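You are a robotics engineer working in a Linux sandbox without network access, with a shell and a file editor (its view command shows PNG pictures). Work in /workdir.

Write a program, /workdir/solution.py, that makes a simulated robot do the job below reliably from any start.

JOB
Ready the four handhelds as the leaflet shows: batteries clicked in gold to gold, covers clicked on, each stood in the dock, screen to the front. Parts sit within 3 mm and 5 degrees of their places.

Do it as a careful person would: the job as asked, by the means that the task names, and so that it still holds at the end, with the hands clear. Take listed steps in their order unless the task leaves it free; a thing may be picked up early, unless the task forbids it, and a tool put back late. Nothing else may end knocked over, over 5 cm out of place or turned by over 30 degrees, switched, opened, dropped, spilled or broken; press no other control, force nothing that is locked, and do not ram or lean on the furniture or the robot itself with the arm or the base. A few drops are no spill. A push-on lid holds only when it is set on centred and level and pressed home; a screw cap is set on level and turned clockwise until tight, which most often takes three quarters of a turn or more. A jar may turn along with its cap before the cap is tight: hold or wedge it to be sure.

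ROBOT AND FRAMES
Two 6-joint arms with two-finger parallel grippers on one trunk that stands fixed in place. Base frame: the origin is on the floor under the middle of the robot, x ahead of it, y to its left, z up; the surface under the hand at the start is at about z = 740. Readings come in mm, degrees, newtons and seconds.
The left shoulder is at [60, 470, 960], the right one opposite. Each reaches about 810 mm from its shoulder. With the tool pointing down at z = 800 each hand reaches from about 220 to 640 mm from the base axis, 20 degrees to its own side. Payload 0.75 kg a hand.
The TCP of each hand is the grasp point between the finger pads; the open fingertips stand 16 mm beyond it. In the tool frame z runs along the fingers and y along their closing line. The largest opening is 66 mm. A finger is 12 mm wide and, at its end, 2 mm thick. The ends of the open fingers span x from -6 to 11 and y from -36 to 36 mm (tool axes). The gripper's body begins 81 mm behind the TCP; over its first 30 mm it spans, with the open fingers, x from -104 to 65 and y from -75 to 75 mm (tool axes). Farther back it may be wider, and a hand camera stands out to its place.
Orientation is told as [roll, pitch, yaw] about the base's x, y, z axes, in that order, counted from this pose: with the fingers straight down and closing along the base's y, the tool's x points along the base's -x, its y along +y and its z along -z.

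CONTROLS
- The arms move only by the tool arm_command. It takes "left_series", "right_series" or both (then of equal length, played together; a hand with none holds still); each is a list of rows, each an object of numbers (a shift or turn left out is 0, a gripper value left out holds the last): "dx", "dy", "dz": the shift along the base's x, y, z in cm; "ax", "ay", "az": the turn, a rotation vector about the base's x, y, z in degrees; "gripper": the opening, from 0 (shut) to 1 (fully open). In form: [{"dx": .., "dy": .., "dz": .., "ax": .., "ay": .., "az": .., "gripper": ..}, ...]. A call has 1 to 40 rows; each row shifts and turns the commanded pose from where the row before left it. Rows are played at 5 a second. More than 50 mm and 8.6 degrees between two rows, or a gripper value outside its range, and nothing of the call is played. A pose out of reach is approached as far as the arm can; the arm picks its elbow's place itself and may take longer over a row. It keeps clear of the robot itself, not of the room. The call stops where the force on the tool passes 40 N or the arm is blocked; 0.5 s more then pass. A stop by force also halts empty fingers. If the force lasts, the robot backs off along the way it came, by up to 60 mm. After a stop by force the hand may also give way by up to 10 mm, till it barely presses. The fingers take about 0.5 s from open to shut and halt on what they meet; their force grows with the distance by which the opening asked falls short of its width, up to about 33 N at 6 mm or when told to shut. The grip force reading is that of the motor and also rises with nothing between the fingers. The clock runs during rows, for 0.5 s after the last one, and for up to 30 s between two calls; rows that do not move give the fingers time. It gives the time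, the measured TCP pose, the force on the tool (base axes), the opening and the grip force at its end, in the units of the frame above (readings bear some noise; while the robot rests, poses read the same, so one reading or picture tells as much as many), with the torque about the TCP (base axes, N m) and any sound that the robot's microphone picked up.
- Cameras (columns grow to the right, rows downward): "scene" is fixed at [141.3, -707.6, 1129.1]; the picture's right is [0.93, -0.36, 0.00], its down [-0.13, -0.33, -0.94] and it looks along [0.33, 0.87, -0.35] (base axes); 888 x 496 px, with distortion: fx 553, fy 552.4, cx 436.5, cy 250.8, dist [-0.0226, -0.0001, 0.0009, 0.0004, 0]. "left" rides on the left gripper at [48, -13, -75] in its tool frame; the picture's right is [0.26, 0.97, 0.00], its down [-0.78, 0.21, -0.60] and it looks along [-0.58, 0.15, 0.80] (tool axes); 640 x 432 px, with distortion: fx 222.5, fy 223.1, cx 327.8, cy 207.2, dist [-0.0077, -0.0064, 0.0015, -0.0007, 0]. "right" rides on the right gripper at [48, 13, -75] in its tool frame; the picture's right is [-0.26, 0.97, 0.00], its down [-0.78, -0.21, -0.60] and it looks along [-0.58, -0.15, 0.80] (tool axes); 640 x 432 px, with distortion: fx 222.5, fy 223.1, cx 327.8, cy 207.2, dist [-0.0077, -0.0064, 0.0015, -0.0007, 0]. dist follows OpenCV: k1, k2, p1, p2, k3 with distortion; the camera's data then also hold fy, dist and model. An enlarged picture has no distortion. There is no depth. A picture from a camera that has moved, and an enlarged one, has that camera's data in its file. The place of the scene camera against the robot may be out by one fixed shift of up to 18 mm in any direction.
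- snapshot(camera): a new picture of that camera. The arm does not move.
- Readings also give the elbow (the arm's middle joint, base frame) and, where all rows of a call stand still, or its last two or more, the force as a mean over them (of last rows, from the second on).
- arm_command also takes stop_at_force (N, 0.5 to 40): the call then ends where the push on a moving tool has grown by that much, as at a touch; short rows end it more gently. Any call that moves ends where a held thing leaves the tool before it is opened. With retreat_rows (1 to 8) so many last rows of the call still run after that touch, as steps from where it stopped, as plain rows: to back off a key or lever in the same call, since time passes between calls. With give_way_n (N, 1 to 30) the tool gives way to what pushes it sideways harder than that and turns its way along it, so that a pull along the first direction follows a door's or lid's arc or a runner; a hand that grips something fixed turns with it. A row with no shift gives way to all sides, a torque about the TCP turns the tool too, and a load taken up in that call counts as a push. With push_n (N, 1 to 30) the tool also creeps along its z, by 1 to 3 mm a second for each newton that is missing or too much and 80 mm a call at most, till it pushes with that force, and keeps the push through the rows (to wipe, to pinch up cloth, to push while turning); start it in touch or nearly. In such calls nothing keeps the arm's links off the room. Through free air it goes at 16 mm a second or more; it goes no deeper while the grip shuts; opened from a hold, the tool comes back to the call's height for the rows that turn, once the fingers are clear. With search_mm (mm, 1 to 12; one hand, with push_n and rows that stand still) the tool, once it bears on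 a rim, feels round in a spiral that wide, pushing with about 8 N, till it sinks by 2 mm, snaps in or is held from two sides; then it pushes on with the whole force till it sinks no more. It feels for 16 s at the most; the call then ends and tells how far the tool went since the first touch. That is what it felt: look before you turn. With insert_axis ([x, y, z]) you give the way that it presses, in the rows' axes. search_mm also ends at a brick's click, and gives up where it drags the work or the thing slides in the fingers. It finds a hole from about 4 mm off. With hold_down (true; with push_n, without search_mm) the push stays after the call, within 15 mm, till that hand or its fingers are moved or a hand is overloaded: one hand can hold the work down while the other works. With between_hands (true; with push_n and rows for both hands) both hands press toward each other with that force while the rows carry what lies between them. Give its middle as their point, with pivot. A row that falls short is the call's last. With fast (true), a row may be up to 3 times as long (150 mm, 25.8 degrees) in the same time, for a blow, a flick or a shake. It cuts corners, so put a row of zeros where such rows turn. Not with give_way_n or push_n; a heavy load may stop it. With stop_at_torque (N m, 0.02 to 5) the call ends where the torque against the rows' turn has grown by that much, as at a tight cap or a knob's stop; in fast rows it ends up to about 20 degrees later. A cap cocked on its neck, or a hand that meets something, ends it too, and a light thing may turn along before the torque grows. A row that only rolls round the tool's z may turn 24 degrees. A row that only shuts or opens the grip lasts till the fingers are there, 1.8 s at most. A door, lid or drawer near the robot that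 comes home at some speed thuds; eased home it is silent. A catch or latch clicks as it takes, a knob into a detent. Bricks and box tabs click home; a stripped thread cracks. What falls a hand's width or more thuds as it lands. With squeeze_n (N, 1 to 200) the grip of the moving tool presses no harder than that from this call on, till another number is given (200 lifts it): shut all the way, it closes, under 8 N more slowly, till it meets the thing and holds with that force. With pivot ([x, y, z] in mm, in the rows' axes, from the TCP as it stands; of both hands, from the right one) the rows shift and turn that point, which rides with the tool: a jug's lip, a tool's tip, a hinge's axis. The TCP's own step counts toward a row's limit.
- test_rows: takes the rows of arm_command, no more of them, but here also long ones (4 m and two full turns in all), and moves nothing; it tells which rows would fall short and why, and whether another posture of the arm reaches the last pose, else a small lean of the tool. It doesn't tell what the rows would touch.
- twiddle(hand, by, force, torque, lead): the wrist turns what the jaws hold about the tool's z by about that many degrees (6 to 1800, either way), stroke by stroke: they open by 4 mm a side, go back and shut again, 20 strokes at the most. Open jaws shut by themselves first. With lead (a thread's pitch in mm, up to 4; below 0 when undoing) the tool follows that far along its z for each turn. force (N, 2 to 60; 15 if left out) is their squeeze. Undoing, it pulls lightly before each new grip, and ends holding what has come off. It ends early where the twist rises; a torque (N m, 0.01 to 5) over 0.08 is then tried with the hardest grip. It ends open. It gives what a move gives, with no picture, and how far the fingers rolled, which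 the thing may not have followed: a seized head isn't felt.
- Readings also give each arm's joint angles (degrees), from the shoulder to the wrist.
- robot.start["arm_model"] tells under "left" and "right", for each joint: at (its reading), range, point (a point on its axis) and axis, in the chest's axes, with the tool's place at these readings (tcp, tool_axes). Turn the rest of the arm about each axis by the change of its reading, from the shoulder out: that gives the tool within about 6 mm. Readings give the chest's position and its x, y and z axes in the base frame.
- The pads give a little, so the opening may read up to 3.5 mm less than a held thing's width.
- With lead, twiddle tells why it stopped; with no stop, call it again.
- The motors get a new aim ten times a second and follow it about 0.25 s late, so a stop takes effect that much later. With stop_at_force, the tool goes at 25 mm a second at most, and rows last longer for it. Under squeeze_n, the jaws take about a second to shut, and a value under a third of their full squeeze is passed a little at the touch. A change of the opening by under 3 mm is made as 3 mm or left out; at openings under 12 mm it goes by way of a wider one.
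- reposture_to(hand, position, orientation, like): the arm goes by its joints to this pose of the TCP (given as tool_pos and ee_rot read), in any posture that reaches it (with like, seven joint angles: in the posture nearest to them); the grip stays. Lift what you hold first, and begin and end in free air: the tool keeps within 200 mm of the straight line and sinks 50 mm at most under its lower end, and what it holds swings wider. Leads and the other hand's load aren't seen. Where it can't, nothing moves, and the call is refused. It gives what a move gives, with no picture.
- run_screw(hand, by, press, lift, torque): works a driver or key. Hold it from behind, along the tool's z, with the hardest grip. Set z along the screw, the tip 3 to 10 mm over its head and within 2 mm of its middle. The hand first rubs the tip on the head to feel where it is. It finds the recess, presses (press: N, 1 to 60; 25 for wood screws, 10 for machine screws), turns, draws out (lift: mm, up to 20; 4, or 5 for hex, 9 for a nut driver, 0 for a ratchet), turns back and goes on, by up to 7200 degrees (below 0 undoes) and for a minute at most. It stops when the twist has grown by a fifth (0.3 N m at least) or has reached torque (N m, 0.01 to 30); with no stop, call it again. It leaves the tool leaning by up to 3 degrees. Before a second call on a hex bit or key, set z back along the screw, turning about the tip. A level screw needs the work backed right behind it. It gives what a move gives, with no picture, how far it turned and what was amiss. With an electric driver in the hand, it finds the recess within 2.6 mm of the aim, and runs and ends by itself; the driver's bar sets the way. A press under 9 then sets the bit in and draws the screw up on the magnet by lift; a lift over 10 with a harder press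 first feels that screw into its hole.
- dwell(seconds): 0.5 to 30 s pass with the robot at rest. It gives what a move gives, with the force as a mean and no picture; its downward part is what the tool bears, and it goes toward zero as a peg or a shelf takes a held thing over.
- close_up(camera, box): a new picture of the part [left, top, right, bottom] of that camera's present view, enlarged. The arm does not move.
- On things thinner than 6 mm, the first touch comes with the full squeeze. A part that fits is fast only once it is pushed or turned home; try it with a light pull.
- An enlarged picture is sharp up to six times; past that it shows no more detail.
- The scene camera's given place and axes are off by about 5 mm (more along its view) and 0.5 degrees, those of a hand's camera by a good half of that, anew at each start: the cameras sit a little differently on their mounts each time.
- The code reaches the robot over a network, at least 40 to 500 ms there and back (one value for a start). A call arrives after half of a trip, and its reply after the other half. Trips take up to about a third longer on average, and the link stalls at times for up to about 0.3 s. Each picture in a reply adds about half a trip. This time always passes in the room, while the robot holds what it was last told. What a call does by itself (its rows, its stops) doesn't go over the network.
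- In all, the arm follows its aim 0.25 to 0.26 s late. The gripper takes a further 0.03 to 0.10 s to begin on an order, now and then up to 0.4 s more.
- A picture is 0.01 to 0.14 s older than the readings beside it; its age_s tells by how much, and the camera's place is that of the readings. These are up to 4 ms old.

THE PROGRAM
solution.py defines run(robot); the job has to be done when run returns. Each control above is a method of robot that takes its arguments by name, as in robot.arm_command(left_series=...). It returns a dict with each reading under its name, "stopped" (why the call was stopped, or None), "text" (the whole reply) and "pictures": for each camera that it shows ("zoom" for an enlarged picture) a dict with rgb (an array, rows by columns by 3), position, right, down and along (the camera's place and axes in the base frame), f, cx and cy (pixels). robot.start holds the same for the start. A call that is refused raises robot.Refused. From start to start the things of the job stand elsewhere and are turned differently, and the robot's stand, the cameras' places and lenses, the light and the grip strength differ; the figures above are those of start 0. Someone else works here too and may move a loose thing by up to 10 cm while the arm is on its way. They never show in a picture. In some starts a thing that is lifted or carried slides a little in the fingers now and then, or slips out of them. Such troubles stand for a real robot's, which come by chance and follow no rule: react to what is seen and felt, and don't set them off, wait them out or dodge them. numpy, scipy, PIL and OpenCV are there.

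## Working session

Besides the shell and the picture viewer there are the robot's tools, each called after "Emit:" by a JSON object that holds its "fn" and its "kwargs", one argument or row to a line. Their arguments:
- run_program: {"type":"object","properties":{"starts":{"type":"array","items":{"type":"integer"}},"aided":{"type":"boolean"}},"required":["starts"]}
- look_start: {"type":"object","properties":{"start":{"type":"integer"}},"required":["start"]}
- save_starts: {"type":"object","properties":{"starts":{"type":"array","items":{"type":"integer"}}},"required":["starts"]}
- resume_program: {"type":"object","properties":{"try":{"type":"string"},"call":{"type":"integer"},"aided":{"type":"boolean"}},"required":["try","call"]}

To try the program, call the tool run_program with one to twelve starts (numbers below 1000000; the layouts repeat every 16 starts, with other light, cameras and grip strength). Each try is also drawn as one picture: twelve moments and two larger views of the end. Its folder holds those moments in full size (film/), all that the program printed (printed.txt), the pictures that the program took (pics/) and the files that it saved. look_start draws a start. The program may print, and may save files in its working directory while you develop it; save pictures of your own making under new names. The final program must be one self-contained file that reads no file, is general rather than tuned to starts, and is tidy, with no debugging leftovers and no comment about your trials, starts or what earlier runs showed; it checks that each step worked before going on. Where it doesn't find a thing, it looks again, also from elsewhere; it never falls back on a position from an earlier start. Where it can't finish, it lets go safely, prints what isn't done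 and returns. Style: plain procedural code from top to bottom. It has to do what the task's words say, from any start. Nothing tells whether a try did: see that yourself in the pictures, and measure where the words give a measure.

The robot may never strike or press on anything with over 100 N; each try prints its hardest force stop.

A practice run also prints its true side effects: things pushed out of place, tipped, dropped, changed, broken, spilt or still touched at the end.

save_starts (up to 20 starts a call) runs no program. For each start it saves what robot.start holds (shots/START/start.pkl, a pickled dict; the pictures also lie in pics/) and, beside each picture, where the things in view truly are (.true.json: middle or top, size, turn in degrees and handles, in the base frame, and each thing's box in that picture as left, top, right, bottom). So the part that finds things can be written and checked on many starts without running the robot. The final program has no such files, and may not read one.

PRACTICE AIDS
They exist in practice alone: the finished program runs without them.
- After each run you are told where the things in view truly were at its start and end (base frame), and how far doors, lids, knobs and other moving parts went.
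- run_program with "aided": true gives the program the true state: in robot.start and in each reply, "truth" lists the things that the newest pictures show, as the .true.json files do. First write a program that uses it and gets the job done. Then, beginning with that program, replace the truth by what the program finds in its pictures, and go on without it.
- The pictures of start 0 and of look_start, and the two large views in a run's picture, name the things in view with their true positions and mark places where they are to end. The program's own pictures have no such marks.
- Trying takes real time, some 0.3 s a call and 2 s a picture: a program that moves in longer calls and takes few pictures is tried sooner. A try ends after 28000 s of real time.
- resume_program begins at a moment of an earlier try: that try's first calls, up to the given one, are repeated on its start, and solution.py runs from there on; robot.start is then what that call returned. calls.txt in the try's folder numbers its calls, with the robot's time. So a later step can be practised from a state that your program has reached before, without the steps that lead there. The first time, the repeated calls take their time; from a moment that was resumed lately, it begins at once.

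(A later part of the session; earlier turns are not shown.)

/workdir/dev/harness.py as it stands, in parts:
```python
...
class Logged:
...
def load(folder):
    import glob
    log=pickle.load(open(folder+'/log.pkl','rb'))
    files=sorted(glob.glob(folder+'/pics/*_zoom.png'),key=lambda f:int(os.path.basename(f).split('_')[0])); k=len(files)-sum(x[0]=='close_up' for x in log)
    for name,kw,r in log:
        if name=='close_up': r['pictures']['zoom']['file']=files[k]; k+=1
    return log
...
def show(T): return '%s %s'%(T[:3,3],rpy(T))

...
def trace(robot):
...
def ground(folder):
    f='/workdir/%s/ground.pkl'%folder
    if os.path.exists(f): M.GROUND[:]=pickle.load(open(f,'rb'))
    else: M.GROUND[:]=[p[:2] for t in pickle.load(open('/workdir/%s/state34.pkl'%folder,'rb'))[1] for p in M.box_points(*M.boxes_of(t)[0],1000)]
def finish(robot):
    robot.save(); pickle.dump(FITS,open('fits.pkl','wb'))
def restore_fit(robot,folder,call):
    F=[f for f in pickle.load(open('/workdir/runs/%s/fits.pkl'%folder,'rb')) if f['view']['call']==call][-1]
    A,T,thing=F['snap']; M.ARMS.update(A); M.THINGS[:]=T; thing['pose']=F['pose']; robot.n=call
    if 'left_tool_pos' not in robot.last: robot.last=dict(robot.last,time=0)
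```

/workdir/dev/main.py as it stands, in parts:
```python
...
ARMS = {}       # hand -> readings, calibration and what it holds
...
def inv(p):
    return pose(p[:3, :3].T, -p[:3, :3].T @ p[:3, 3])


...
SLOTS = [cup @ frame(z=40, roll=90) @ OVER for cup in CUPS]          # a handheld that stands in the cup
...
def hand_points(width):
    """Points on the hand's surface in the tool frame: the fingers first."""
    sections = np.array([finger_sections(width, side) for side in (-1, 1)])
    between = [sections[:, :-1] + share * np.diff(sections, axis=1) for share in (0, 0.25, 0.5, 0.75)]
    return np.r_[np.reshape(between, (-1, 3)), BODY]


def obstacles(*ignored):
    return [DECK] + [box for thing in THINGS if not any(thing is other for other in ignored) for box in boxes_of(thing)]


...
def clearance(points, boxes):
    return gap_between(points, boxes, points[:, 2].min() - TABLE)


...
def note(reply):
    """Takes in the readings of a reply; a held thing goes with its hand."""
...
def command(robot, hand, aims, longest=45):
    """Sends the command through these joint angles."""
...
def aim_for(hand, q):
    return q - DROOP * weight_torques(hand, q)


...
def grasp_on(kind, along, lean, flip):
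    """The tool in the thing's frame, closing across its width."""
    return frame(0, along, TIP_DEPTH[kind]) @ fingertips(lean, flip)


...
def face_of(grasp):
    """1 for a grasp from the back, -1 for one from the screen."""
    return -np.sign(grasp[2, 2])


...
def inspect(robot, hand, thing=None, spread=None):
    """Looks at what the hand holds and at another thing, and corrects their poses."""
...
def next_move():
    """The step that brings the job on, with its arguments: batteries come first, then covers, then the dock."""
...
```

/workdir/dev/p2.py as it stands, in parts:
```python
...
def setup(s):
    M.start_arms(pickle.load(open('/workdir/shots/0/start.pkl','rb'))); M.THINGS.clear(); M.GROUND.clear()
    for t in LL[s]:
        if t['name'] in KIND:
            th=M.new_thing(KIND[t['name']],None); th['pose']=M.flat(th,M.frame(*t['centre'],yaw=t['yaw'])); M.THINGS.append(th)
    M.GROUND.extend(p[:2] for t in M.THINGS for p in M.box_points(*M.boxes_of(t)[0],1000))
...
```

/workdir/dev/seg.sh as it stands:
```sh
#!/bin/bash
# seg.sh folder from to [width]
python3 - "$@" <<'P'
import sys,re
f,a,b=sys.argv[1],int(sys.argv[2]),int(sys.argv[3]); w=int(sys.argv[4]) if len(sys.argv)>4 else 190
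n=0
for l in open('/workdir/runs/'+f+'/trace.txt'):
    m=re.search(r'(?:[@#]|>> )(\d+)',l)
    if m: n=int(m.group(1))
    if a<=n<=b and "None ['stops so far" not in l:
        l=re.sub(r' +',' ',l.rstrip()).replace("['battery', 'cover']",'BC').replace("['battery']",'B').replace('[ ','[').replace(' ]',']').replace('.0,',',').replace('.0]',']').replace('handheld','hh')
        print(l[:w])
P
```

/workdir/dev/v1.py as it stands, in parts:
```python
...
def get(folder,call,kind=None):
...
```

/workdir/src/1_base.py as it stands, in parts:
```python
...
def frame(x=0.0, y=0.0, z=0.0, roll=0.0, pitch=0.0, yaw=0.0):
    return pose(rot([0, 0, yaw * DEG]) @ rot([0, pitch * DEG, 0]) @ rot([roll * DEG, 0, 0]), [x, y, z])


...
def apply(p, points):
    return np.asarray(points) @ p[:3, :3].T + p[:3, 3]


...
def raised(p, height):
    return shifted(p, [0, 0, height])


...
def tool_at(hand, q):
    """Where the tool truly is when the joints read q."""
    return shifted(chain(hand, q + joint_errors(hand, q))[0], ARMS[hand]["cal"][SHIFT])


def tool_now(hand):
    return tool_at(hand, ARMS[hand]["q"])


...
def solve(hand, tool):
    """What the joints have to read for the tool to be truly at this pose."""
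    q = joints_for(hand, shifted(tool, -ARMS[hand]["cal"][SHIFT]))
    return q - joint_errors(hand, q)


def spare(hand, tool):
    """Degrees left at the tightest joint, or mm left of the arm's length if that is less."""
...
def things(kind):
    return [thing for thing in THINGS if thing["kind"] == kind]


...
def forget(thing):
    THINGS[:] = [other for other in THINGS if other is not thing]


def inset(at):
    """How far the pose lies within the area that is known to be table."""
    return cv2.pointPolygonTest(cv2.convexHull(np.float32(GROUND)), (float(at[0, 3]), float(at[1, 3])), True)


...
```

```bash
cd /workdir && dev/seg.sh 034_start12 607 900 175 | head -90
```

```text
 press @610 6 [-1. -0.7 -0.] F [0.8 -0.1 6.2] False
 see #612 hh BC 224/0.89 moved [0.1 -0.4 -0.7] [1.7 -0.5 0.2] at [693.6 225.6 838.7] [98.5 -0.1 77.1] true [681, 229, 839] yaw 78.0 tilt 100
 see #612 dock [] 122/0.88 moved [-0.1 -0.5 -1.3] [0.1 0.3 0.2] at [657. 98.6 748.5] [1.6 -0.1 -102.3] true [643, 102, 771] yaw -102.0 tilt 0
 stands True [-0.3 0.6 0.2] [0.6 -0.6 0.2]
 see #617 dock [] 138/0.86 moved [0.3 0.4 0.3] [0.2 -0. -0.] at [657.3 98.3 748.7] [1.8 -0.1 -102.4] true [643, 102, 771] yaw -102.0 tilt 0
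 see #617 hh BC 239/0.87 moved [-0.4 1. 1.9] [-0.4 0.5 0.2] at [699.3 224.3 838.] [103. -0.2 78.1] true [685, 228, 838] yaw 78.0 tilt 105
 stands True [-0.1 0.7 1.8] [-0.2 0.5 0.2]
move_hh @617 t=807 left [0. -3. 11.] [180. 0. 90.] [-2.8 47. -8.8] [13.2 -9.7 87.7] hh[462.7 165.8 748.8]
pick @617 t=807 left hh[462.7 165.8 748.8] [0. -3. 11.] [180. 0. 90.]
 see #621 hh BC 302/1.00 moved [-0.3 1.6 0.] [0.3 -0.1 -0.1] at [464.2 166.4 748.8] [0.7 -0.2 -81.2] true [452, 168, 750] yaw -80.0 tilt 0
 approach @627 22 True [1.3 -1.1 0.3 -0.2 -0.3 -0.1] F [-1. 0.4 2.4]
 see #629 hh BC 254/0.97 moved [-0.2 -0.4 -0.1] [-0. 0.3 -0.] at [463.8 166.6 748.8] [0.7 0.1 -81.2] true [452, 168, 750] yaw -80.0 tilt 0
 approach @633 0 True [-1.3 2.1 -1.1 0.3 0.5 0.2] F [-4.3 3.4 2.1]
 see #637 hh BC 232/0.96 moved [-0.9 -0.1 -0.4] [0.5 -0.1 -0.] at [459.2 170.4 773.1] [0.1 1.1 -81.2] true [448, 173, 775] yaw -80.0 tilt 1
hand_over @637 t=832 left [-2.8 47. -8.8] [13.2 -9.7 87.7]
 see #642 hh BC 276/0.81 moved [0. -0.6 -4.8] [-2.3 0.2 0.6] at [442.6 -51.5 915.6] [72.3 0.5 -179.6] true [435, -46, 916] yaw -179.0 tilt 73
 approach @647 36 True [-0.1 0.1 -0.1 0.1 -0.1 0.2] F [-5.5 -2.8 1.8]
 see #649 hh BC 277/0.81 moved [-0.3 -0.6 -0.2] [-0.1 -0.2 0.1] at [442. -51.8 914.2] [72.2 0.2 -179.7] true [434, -46, 915] yaw -179.0 tilt 73
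 approach @655 0 True [-0.1 0.9 -0.6 -0.1 0.1 -0.1] F [-4.9 -4.1 2.2]
 see #662 hh BC 241/0.75 moved [0.2 0.4 -0.2] [-0.1 -0.3 0.] at [441.9 -51. 910.7] [72.1 -0.4 -180.] true [434, -45, 911] yaw -179.0 tilt 73
dock @662 t=872 right
 see #666 hh BC 35/0.11 34/0.11 moved [-1.3 1.3 -14.4] [-7.7 11. -2.] at [650.3 -37.4 915.7] [98. -0.8 77.1]
Looking the table over again: the hh is not where it was.
withdraw @666 t=885
set_down @667 t=886 right
 approach @676 2 False [1.7 0.8 6.5 0.6 -0.4 -0.1] F [5.1 5.8 13.3]
 approach @687 2 False [2. 3.7 6.4 0.6 -0.6 -0.1] F [3.2 3.8 14.6]
 approach @701 2 False [1.7 1.4 6.4 0.5 -0.4 0.] F [6.2 4.7 14.2]
 approach @713 2 False [1.5 2.4 6.4 0.2 -0.3 0.1] F [0.4 -0.9 14.5]
 approach @726 2 False [1.6 1.8 5.6 0.4 -0.3 0.1] F [-0.3 -0.3 16.8]
survey @729 t=955
found in 37s [0, 0, 0, 0]
 dock [] None False [654.8 95.4 749.] [0. 0. -102.4] true [643, 102, 771] yaw -102.0 tilt 0
 hh BC None False [437.6 67.6 750.] [0. 0. -91.8] true [426, 69, 750] yaw -91.0 tilt 0
 hh BC None False [444.2 271.9 750.] [0. 0. -80.8] true [431, 272, 750] yaw -80.0 tilt 0
 hh BC None False [423.5 -52.9 762.5] [180. 0. 70.5] true [413, -51, 763] yaw 71.0 tilt 180
 hh BC 0 False [695.8 224.8 838.8] [104.7 1.1 74.8] true [685, 228, 838] yaw 78.0 tilt 105
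move_hh @775 t=1026 left [0. 3. 11.] [-180. 0. -90.] [-2.8 47. -8.8] [13.2 -9.7 87.7] hh[444.2 271.9 750.]
pick @775 t=1026 left hh[444.2 271.9 750.] [0. 3. 11.] [-180. 0. -90.]
 see #780 hh BC 291/0.98 moved [0.4 0. -0.9] [-0.1 -0.1 -0.1] at [444.3 271.6 749.1] [-0.1 -0.1 -81.] true [431, 272, 750] yaw -80.0 tilt 0
 approach @785 22 True [-0.8 1.9 -0.6 0.5 0.3 -0.2] F [-4.1 1.7 2.1]
 see #787 hh BC 252/0.97 moved [-0.4 -0.1 -0.7] [-0.1 -0.1 -0.1] at [444.2 271.9 748.4] [-0.2 -0.2 -81.1] true [431, 272, 750] yaw -80.0 tilt 0
 approach @792 0 True [-1.4 -0.3 -1.5 -0.1 0.2 -0.4] F [-1.4 0.3 1.2]
 see #796 hh BC 239/0.99 moved [-0.9 0. 0.1] [0.2 0. 0.] at [439.6 274.9 774.8] [-1.4 0.7 -81.2] true [427, 275, 777] yaw -80.0 tilt 1
hand_over @796 t=1082 left [-2.8 47. -8.8] [13.2 -9.7 87.7]
 see #801 hh BC 296/0.87 moved [1.1 -0.5 -4.6] [-1.3 0.2 0.7] at [439.9 -1.6 913.3] [87.7 -0.6 -179.5] true [431, 4, 913] yaw -179.0 tilt 89
 approach @806 36 True [1. -0.5 1.4 0.2 -0.2 0.1] F [-6.1 -2.8 1.4]
 see #808 hh BC 289/0.85 moved [-0.2 -0.1 -0.4] [-0.1 -0.1 0.2] at [439.9 -2.4 913.2] [87.6 -0.8 -179.6] true [431, 3, 913] yaw -179.0 tilt 89
 approach @814 0 True [0.4 0.3 0.4 -0.1 0. 0.] F [-6.7 -5.4 2.3]
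 see #821 hh BC 264/0.82 moved [0.6 -0.3 -0.4] [0.3 -0.2 -0.1] at [440.3 -2. 908.3] [88.3 -0.8 -179.9] true [432, 4, 908] yaw -179.0 tilt 89
dock @821 t=1120 right
 see #825 hh BC 46/0.15 78/0.47 moved [4.4 4.3 6.3] [-27.4 2.6 2.6] at [651.3 -40.7 915.4] [99.8 -0.6 77.2] true [667, -32, 911] yaw 91.0 tilt 79
Looking the table over again: the hh is not where it was.
withdraw @825 t=1133
set_down @826 t=1134 right
 approach @835 2 False [2.1 -0.3 5.2 0.1 -0.3 -0.1] F [-0.1 -1.7 15.5]
 approach @845 2 False [2.3 1.1 5.1 0.5 -0. -0.4] F [-3.2 -3.8 13.1]
 approach @858 2 False [2.6 0.8 5.2 0.3 -0.5 -0.3] F [2.8 1.7 13.8]
 approach @869 2 False [1.5 1.7 5.5 0.4 -0.3 -0.3] F [-3.5 -2.5 14.1]
 approach @880 2 False [1.4 1.2 4.8 0.2 -0.2 -0.2] F [-6.4 -3.8 14.4]
survey @883 t=1198
found in 41s [0, 0, 0, 0]
 dock [] None False [692.6 91.5 749.] [0. 0. -89.] true [682, 99, 771] yaw -88.0 tilt 0
 hh BC None False [435.9 65.8 750.] [0. 0. -91.8] true [426, 69, 750] yaw -91.0 tilt 0
 hh BC None False [464.7 -175.1 762.5] [180. 0. 69.1] true [459, -171, 763] yaw 70.0 tilt 180
 hh BC None False [417.6 -56.7 762.5] [180. 0. 61.6] true [408, -54, 763] yaw 62.0 tilt 180
 hh BC 0 False [704.2 227.9 838.] [104.9 0.9 89.5] true [693, 231, 838] yaw 92.0 tilt 105
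```

```bash
cd /workdir/dev && python3 v1.py 034_start12 662 666 821 825 && python3 - <<'P'
from harness import *
log=load('/workdir/runs/034_start12')
for i in list(range(662-538,669-538))+list(range(821-538,828-538)):
    n,kw,r=log[i]
    t=r.get('truth') or []
    print(i+538,n,len(kw.get('right_series',[])),r.get('right_tool_pos'),r.get('right_ee_rot'),r.get('right_force'),r.get('right_grip_width'),[(x['name'][:4],x['centre'],x['yaw'],x['tilt']) for x in t if x['name']=='charging dock' or x['name']=='handheld' and x['centre'][2]>860])
P
```

```text
662 close_up 0 None None None None [('char', [643.0, 102.0, 771.0], -102.0, 0), ('hand', [434.0, -45.0, 911.0], -179.0, 73)]
663 arm_command 40 [620.9, -48.2, 970.2] [-25.6, 56.7, 149.6] [-8.1, -9.5, -1.8] 55.6 [('char', [643.0, 102.0, 771.0], -102.0, 0), ('hand', [679.0, -63.0, 930.0], 76.0, 45)]
664 arm_command 5 [628.7, -14.9, 968.7] [9.9, 73.4, -165.2] [1.0, 0.6, -0.3] 55.6 [('char', [643.0, 102.0, 771.0], -102.0, 0), ('hand', [696.0, -29.0, 943.0], 92.0, 26)]
665 dwell 0 [628.6, -14.8, 968.3] [10.2, 73.4, -164.8] [0.0, 0.5, 0.6] 55.6 [('char', [643.0, 102.0, 771.0], -102.0, 0), ('hand', [696.0, -29.0, 942.0], 92.0, 26)]
666 close_up 0 None None None None [('char', [643.0, 102.0, 771.0], -102.0, 0), ('hand', [696.0, -29.0, 942.0], 92.0, 26)]
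667 arm_command 2 [628.6, -14.9, 967.7] [10.4, 73.3, -164.7] [0.1, -0.2, 0.0] 55.6 [('char', [643.0, 102.0, 771.0], -102.0, 0), ('hand', [696.0, -29.0, 942.0], 92.0, 27)]
668 arm_command 17 [438.8, -11.9, 827.5] [-13.2, -5.1, -164.3] [2.0, -0.1, 2.4] 56.0 [('char', [643.0, 102.0, 771.0], -102.0, 0)]
821 close_up 0 None None None None [('char', [643.0, 102.0, 771.0], -102.0, 0), ('hand', [432.0, 4.0, 908.0], -179.0, 89)]
822 arm_command 40 [617.5, -48.2, 963.0] [-34.1, 48.8, 139.4] [-9.4, -10.1, 0.5] 57.6 [('char', [682.0, 99.0, 771.0], -88.0, 0), ('hand', [678.0, -73.0, 923.0], 63.0, 43)]
823 arm_command 6 [631.3, -18.7, 970.2] [8.4, 72.5, -166.6] [0.4, 0.6, -0.9] 55.6 [('char', [682.0, 99.0, 771.0], -88.0, 0), ('hand', [667.0, -32.0, 912.0], 91.0, 79)]
824 dwell 0 [631.2, -18.6, 969.9] [8.7, 72.5, -166.3] [1.6, 0.4, 0.2] 55.6 [('char', [682.0, 99.0, 771.0], -88.0, 0), ('hand', [667.0, -32.0, 911.0], 91.0, 79)]
825 close_up 0 None None None None [('char', [682.0, 99.0, 771.0], -88.0, 0), ('hand', [667.0, -32.0, 911.0], 91.0, 79)]
826 arm_command 2 [631.1, -18.5, 969.1] [8.8, 72.4, -166.2] [0.3, 0.4, 0.6] 55.6 [('char', [682.0, 99.0, 771.0], -88.0, 0), ('hand', [666.0, -32.0, 911.0], 91.0, 79)]
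827 arm_command 15 [480.1, -159.4, 819.6] [-13.3, -4.7, 168.0] [0.1, 1.1, 0.7] 55.6 [('char', [682.0, 99.0, 771.0], -88.0, 0)]
```

View /workdir/dev/v.png

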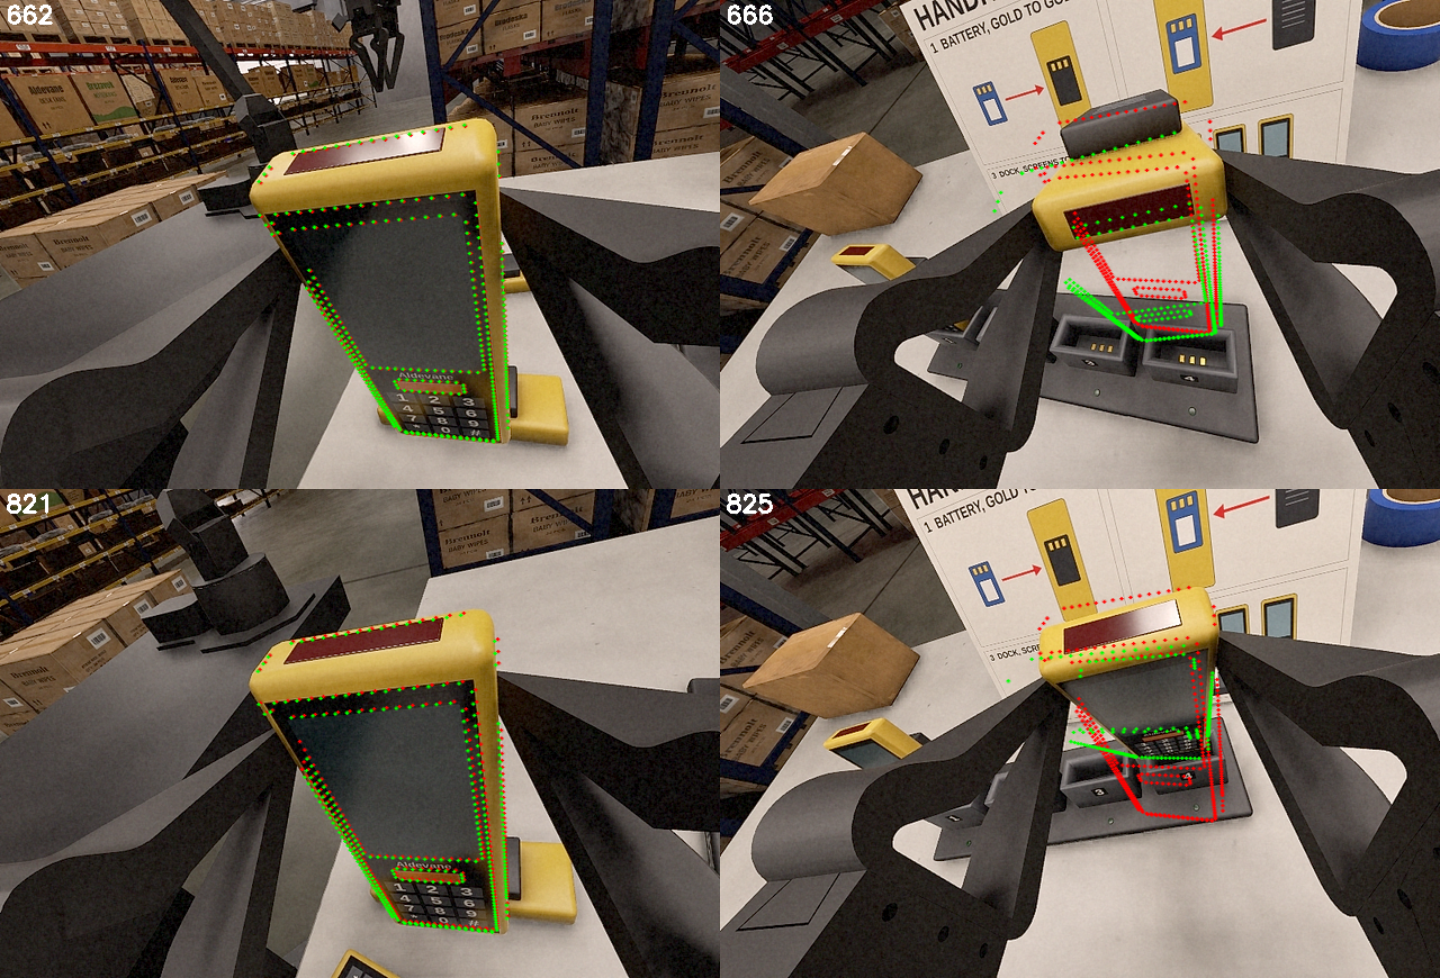

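```bash
cd /workdir && cat > solution.py <<'P'
import sys; sys.path.insert(0,'/workdir/dev')
from harness import *
import harness as H
def run(robot):
    robot=Logged(robot); trace(robot); restore_fit(robot,'034_start12',662); H.ground('runs/034_start12')
    hand='right'; arm=M.ARMS[hand]; hh=arm['held']
    hh=arm['held']=[t for t in M.THINGS if t['kind']=='handheld' and t['pose'][2,3]>880][0]
    arm['grasp']=M.inv(hh['pose'])@M.tool_now(hand); g0=arm['grasp'].copy()
    print('q now',np.degrees(arm['q']),'dock q',np.degrees(M.solve(hand,M.raised(M.things('dock')[0]['pose']@M.SLOTS[3]@g0,70))))
    t0=M.raised(M.tool_now(hand),40)
    try:
        for a in (0,10,20,30,40,50,60,70):
            best=min((t0@M.frame(pitch=s*a) for s in (1,-1)),key=lambda t:t[2,2])
            M.command(robot,hand,[M.aim_for(hand,M.solve(hand,best))])
            M.note(robot.dwell(seconds=2))
            tr=[x for x in robot.last['truth'] if x['name']=='handheld' and x['centre'][2]>850] if robot.last.get('truth') else None
            M.inspect(robot,hand)
            print(a,'width',arm['width'],'change',show(arm['grasp']@M.inv(g0)),'tilt',np.degrees(np.arccos(hh['pose'][2,1])).round(1))
    except M.Mishap as e: print(e)
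    finish(robot)
P
```

```text
(no output)
```

Emit:
{"fn": "resume_program", "kwargs": {
  "try": "runs/034_start12",
  "call": 662,
  "aided": true
}}

```text
start 12: the program ran to its end; ended at 917 s after 32 calls; force stops 0; side effects: hh unit1 is still touched; picture: runs/035_start12/film.png
truly, at the start (base frame, mm): charging dock middle [643.0, 102.0, 771.0], turned -102.0 degrees; handheld middle [432.0, 270.0, 750.0], turned -80.0 degrees; handheld middle [450.0, 170.0, 750.0], turned -80.0 degrees; handheld middle [428.0, 69.0, 750.0], turned -90.0 degrees; handheld middle [411.0, -49.0, 750.0], turned -114.0 degrees; battery middle [460.0, 608.0, 747.0], turned 71.0 degrees; battery cover middle [419.0, -161.0, 746.0], turned -94.0 degrees; battery middle [360.0, 589.0, 747.0], turned 50.0 degrees; battery cover middle [428.0, -270.0, 746.0], turned -110.0 degrees; battery middle [675.0, 344.0, 747.0], turned -107.0 degrees; battery cover middle [643.0, -180.0, 746.0], turned 38.0 degrees; battery middle [558.0, 417.0, 747.0], turned 23.0 degrees; battery cover middle [622.0, -276.0, 746.0], turned -66.0 degrees
truly, at the end (base frame, mm): charging dock middle [643.0, 102.0, 771.0], turned -102.0 degrees; handheld middle [431.0, 272.0, 750.0], turned -80.0 degrees; handheld middle [446.0, -101.0, 956.0], turned -175.0 degrees; handheld middle [426.0, 69.0, 750.0], turned -91.0 degrees; handheld middle [685.0, 228.0, 838.0], turned 78.0 degrees; battery cover middle [437.0, 273.0, 766.0], turned 100.0 degrees; battery cover middle [447.0, -86.0, 948.0], turned -175.0 degrees; battery cover middle [432.0, 69.0, 766.0], turned -91.0 degrees; battery cover middle [702.0, 225.0, 840.0], turned 78.0 degrees
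q now [ 27.9  43.9  89.6 101.1  83.4  37.2] dock q [ 50.2  56.1  44.  -73.7  44.5 -97.9]
0 width 58.4 change [ 0.   0.1 -0.1] [ 0.  -0.1  0.1] tilt 16.8
10 width 58.4 change [ 0.1  0.3 -0.1] [-0.4 -0.6  0.3] tilt 7.1
20 width 58.4 change [ 0.1  0.3 -0. ] [-0.4 -0.6  0.4] tilt 5.0
30 width 58.4 change [ 0.1  0.5 -0.1] [-0.4 -0.6  0.4] tilt 14.2
40 width 58.0 change [ 0.1  0.6 -0.1] [-0.4 -0.6  0.4] tilt 24.0
50 width 58.0 change [ 0.   0.6 -0.3] [-0.3 -0.7  0.3] tilt 33.9
60 width 58.0 change [-0.2  0.4 -0.7] [ 0.3 -0.5  0.1] tilt 42.9
70 width 58.4 change [-0.5  0.4 -1.6] [ 1.5 -0.3 -0.3] tilt 51.3
```

```bash
cd /workdir && grep -h -A1 "^dock @" runs/028_*/trace.txt runs/032_start{8,9,10,13}/trace.txt | grep see | sed 's/  */ /g; s/\[ /[/g' | sed -E 's/.*moved (\[[^]]*\] \[[^]]*\]).*/\1/' | paste - - - - ; cat > dev/g9.py <<'P'
from p2 import *
from itertools import product
def options(giver,given,taken,hh,target):
    s=M.SIDE[giver]; taker=M.OTHER[giver]; out=[]
    end=M.solve(taker,M.raised(target@taken,70))
    for x,y,z,turn,tilt,roll in product((330,390,440),(0,-50,50,-100,100),(915,960),(0,-15,15,-40,40,-55,55,-70,70),(0,15,-15),(0,)):
        at=M.frame(x,y,z,yaw=turn)@M.frame(roll=90+s*tilt)@M.frame(pitch=180*(s*M.face_of(given)>0))@M.frame(yaw=roll)
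        tools=[(hand,at@g@M.frame(z=-gap)) for hand,g in ((giver,given),(taker,taken)) for gap in (0,70)]
        room=min(M.spare(h,t) for h,t in tools)
        if room<10: continue
        q=M.solve(taker,at@taken)
        up=max(np.degrees(np.arccos((M.tool_at(taker,qq)@M.inv(taken))[2,1])) for qq in np.linspace(q,end,8))
        if up>35: continue
        cl=min(M.clearance(M.apply(t,M.hand_points(66)),M.obstacles(hh)) for _,t in tools)
        if cl>22: out.append((round(room),round(up),x,y,z,turn,tilt,round(cl),round(M.inset(at))))
    return sorted(out,reverse=True)
pm=M.plan_meeting
for s in map(int,sys.argv[1:]):
    setup(s)
    for t in list(M.THINGS):
        if t['kind'] in M.PARTS: M.forget(t)
        if t['kind']=='handheld': t['parts']=list(M.PARTS)
    while True:
        step,a=M.next_move()
        if not step: break
        hand,g,g2,hh,t=a
        if isinstance(t,int):
            target=M.things('dock')[0]['pose']@M.SLOTS[t]
            if g2 is not None:
                o=options(hand,g,g2,hh,target); print(s,hand,t,'skew' if abs(g2[2,1])>.1 else '',len(o),o[:2],flush=True)
            hh['slot']=t; hh['pose']=target@M.LEAN
        else: hh['pose']=t
P
cd dev; (python3 g9.py 12 8 1 > p2a.txt 2>&1 &  python3 g9.py 13 4 10 > p2b.txt 2>&1; wait); cat p2a.txt p2b.txt
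```

```text
[0.9 -1.2 0.1] [-0.2 0.6 0.1]	[-0. -0.4 1.4] [0. 0.3 0.1]	[1.3 -0.6 -0.1] [-0.4 0.2 0. ]	[0.3 -0.1 1.2] [-0.6 -0. -0.1]
[1.2 -1.4 -0.3] [0.1 -0. 0.2]	[-1.4 -1.7 4.2] [-3. 0.2 -0. ]	[-1.9 -1. 0.9] [0.3 0. -0. ]	[1.1 -0.5 -0.8] [-0.1 0.2 -0.4]
[0.7 -0.3 0.8] [0.2 0.5 -0.3]	[-0.2 -1.3 0.1] [-0. -0.4 -0. ]	[-0.4 -0.6 0.3] [-0.2 -0.5 -0.1]	[0.4 -1. 0.6] [0. -0.3 -0.4]
[1.4 -1. 0.2] [0.6 0.3 -0.2]	[2.3 -0.4 0.4] [0.4 0.7 -0.3]	[-0.8 -1.5 0.8] [0.4 -0.6 0. ]	[-0.8 -0.4 0.2] [-0.2 0.4 0.1]
[-0.3 -1. 0.3] [0.4 -1.2 -0. ]	[0.7 -2.8 2.5] [-1.7 0.1 -0.3]	[1.4 -1. 2.3] [-1.7 -0.6 -0.1]	[1.5 -0.9 0.6] [0.4 -0.5 0. ]
[-0.3 0.6 1.9] [-0.4 0.4 -0.1]	[1.5 -0.3 0.6] [-0.3 -0. 0.2]	[-1.2 -1.6 0.1] [0.3 0.6 -0.1]	[0.9 1.2 1.5] [-0.4 0.1 0.1]
[1.5 0.6 1.6] [-0.2 0.5 0. ]	[-0.8 -1.5 -0.1] [0. 0.4 -0. ]	[-0.7 -2. 4. ] [-3.3 -0. 0.3]	[2. -0.6 1. ] [-0.1 0.3 -0.2]
[2. -0.6 0.7] [0.1 0.6 -0. ]	[-0.3 -1.2 4.4] [-4.3 0.3 0.4]	[-1. -0.2 1.1] [-0.3 0.4 -0.1]	[2.1 -4.6 0.8] [0.5 0.6 0.2]
[-0.8 -0.2 0.8] [-0.1 0.3 0. ]	[-1.4 0.3 1.2] [-0.4 0.5 -0.1]	[0.7 0.1 0.9] [-0. 0.2 -0.1]	[1.2 0.6 1. ] [-0.6 -0.9 0.1]
[0.8 -0.6 0.1] [-0.4 0.6 0.2]	[1. 0.3 1.2] [-0.3 0.2 -0.2]		
12 right 1  5 [(17, 12, 330, -50, 960, 40, 0, 65, -3), (15, 12, 330, 0, 960, 40, 0, 65, -2)]
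12 left 3 skew 4 [(15, 15, 330, 50, 960, -55, 15, 41, -1), (13, 15, 330, 100, 960, -55, 15, 41, -1)]
12 right 0  20 [(25, 12, 330, -100, 960, 40, 0, 65, -15), (22, 12, 330, -50, 960, 40, 0, 65, -3)]
12 right 2  39 [(28, 12, 330, -100, 915, 40, 0, 40, -15), (26, 12, 330, -50, 915, 40, 0, 40, -3)]
8 left 3  10 [(22, 12, 330, 50, 960, -40, 0, 65, 146), (20, 12, 330, 100, 960, -40, 0, 65, 148)]
8 right 0  0 []
8 right 1  0 []
8 left 2  1 [(25, 12, 330, 100, 960, -40, 0, 27, 148)]
1 left 3  11 [(22, 12, 330, 50, 960, -40, 0, 65, 138), (20, 12, 330, 100, 960, -40, 0, 65, 134)]
1 right 0  0 []
1 right 1  0 []
1 left 2  2 [(25, 12, 330, 100, 960, -40, 0, 50, 134), (16, 15, 330, 100, 960, -40, -15, 41, 134)]
13 left 3  12 [(22, 12, 330, 50, 960, -40, 0, 65, 35), (20, 12, 330, 100, 960, -40, 0, 65, 35)]
13 right 0  19 [(24, 15, 330, -100, 960, 40, 15, 43, 34), (23, 12, 330, 0, 960, 40, 0, 41, 34)]
13 left 2  32 [(28, 12, 330, 100, 915, -40, 0, 40, 35), (26, 12, 330, 50, 915, -40, 0, 40, 35)]
13 right 1 skew 3 [(15, 15, 330, -50, 960, 55, 15, 34, 34), (13, 15, 330, -100, 960, 55, 15, 29, 34)]
4 left 3  10 [(22, 12, 330, 50, 960, -40, 0, 65, 128), (20, 12, 330, 100, 960, -40, 0, 65, 129)]
4 right 0  12 [(22, 12, 330, -50, 960, 40, 0, 65, 125), (20, 12, 330, -100, 960, 40, 0, 65, 123)]
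4 left 2  7 [(24, 15, 330, 100, 960, -40, 15, 28, 129), (19, 15, 330, 50, 960, -40, 15, 36, 128)]
4 left 1 skew 2 [(18, 15, 330, 50, 960, -55, 15, 34, 128), (15, 15, 330, 0, 960, -55, 15, 27, 127)]
10 left 1  12 [(22, 12, 330, 50, 960, -40, 0, 65, 99), (20, 12, 330, 100, 960, -40, 0, 65, 96)]
10 right 0  16 [(24, 15, 330, -100, 960, 40, 15, 43, 104), (23, 12, 330, 0, 960, 40, 0, 31, 101)]
10 left 2  3 [(17, 12, 330, 50, 960, -40, 0, 40, 99), (13, 12, 330, 100, 960, -40, 0, 65, 96)]
10 left 3  5 [(22, 12, 330, 50, 960, -40, 0, 53, 99), (20, 12, 330, 100, 960, -40, 0, 65, 96)]
```

```bash
cd /workdir && cat > dev/g10.py <<'P'
from p2 import *
from itertools import product
from collections import Counter
def options(giver,given,taken,hh,target):
    s=M.SIDE[giver]; taker=M.OTHER[giver]; out=[]
    end=M.solve(taker,M.raised(target@taken,70))
    for x,y,z,turn,tilt in product((290,330,390),(0,50,100),(915,960,1000),(-40,-55,-70),(0,15,30,-15)):
        at=M.frame(x,s*y,z,yaw=s*turn)@M.frame(roll=90+s*tilt)@M.frame(pitch=180*(s*M.face_of(given)>0))
        tools=[(hand,at@g@M.frame(z=-gap)) for hand,g in ((giver,given),(taker,taken)) for gap in (0,70)]
        room=min(M.spare(h,t) for h,t in tools)
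        if room<10: continue
        q=M.solve(taker,at@taken)
        up=max(np.degrees(np.arccos((M.tool_at(taker,qq)@M.inv(taken))[2,1])) for qq in np.linspace(q,end,6))
        if up>36: continue
        cl=min(M.clearance(M.apply(t,M.hand_points(66)),M.obstacles(hh)) for _,t in tools)
        if cl>22: out.append((round(room),round(up),x,y,z,turn,tilt,round(cl)))
    return sorted(out,reverse=True)
for s in map(int,sys.argv[1:]):
    setup(s)
    for t in list(M.THINGS):
        if t['kind'] in M.PARTS: M.forget(t)
        if t['kind']=='handheld': t['parts']=list(M.PARTS)
    while True:
        step,a=M.next_move()
        if not step: break
        hand,g,g2,hh,t=a
        if isinstance(t,int):
            target=M.things('dock')[0]['pose']@M.SLOTS[t]
            if g2 is not None and abs(g2[2,1])>.1:
                for lean_,flip in product((0,-12,12,-24,24,34),(False,True)):
                    o=options(hand,M.grasp_on('handheld',0,lean_,flip),g2,hh,target); print(s,hand,t,lean_,flip,len(o),o[:1],[x for x in o if x[2]>=330][:1],[x for x in o if x[2]>=390][:1],flush=True)
            hh['slot']=t; hh['pose']=target@M.LEAN
        else: hh['pose']=t
P
cd dev; (python3 g10.py 12  > p2a.txt 2>&1 &  python3 g10.py 13 > p2b.txt 2>&1; wait); cat p2a.txt p2b.txt
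```

```text
12 left 3 0 False 24 [(22, 15, 290, 0, 960, -55, 15, 41)] [(15, 15, 330, 50, 960, -55, 15, 41)] []
12 left 3 0 True 23 [(22, 15, 290, 0, 960, -55, 15, 41)] [(15, 15, 330, 50, 960, -55, 15, 41)] []
12 left 3 -12 False 11 [(17, 15, 290, 0, 1000, -55, 15, 81)] [(11, 15, 330, 50, 960, -55, 15, 41)] []
12 left 3 -12 True 35 [(25, 15, 290, 0, 960, -55, 15, 41)] [(18, 15, 330, 50, 960, -55, 15, 41)] []
12 left 3 12 False 35 [(25, 15, 290, 0, 960, -55, 15, 41)] [(18, 15, 330, 50, 960, -55, 15, 41)] []
12 left 3 12 True 11 [(17, 15, 290, 0, 1000, -55, 15, 81)] [(11, 15, 330, 50, 960, -55, 15, 41)] []
12 left 3 -24 False 2 [(13, 15, 290, 0, 1000, -55, 15, 81)] [] []
12 left 3 -24 True 45 [(27, 15, 290, 50, 960, -55, 15, 41)] [(21, 15, 330, 100, 960, -55, 15, 41)] []
12 left 3 24 False 46 [(27, 15, 290, 50, 960, -55, 15, 41)] [(21, 15, 330, 100, 960, -55, 15, 41)] [(10, 15, 390, 100, 960, -55, 15, 41)]
12 left 3 24 True 2 [(13, 15, 290, 0, 1000, -55, 15, 81)] [] []
12 left 3 34 False 51 [(30, 12, 290, 50, 915, -55, 0, 38)] [(24, 15, 330, 100, 960, -55, 15, 41)] [(14, 12, 390, 100, 915, -55, 0, 56)]
12 left 3 34 True 0 [] [] []
13 right 1 0 False 22 [(22, 15, 290, 0, 960, -55, 15, 41)] [(15, 15, 330, 50, 960, -55, 15, 41)] []
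13 right 1 0 True 21 [(22, 15, 290, 0, 960, -55, 15, 41)] [(15, 15, 330, 50, 960, -55, 15, 34)] []
13 right 1 -12 False 11 [(17, 15, 290, 0, 1000, -55, 15, 76)] [(11, 15, 330, 50, 960, -55, 15, 29)] []
13 right 1 -12 True 32 [(25, 15, 290, 0, 960, -55, 15, 41)] [(18, 15, 330, 50, 960, -55, 15, 41)] []
13 right 1 12 False 34 [(25, 15, 290, 0, 960, -55, 15, 41)] [(18, 15, 330, 50, 960, -55, 15, 41)] []
13 right 1 12 True 11 [(17, 15, 290, 0, 1000, -55, 15, 70)] [(11, 15, 330, 50, 960, -55, 15, 24)] []
13 right 1 -24 False 2 [(13, 15, 290, 0, 1000, -55, 15, 41)] [] []
13 right 1 -24 True 43 [(27, 15, 290, 50, 960, -55, 15, 41)] [(21, 15, 330, 100, 960, -55, 15, 41)] []
13 right 1 24 False 45 [(27, 15, 290, 50, 960, -55, 15, 41)] [(21, 15, 330, 100, 960, -55, 15, 41)] [(10, 15, 390, 100, 960, -55, 15, 41)]
13 right 1 24 True 2 [(13, 15, 290, 0, 1000, -55, 15, 41)] [] []
13 right 1 34 False 51 [(30, 12, 290, 50, 915, -55, 0, 38)] [(24, 15, 330, 100, 960, -55, 15, 41)] [(14, 12, 390, 100, 915, -55, 0, 56)]
13 right 1 34 True 0 [] [] []
```

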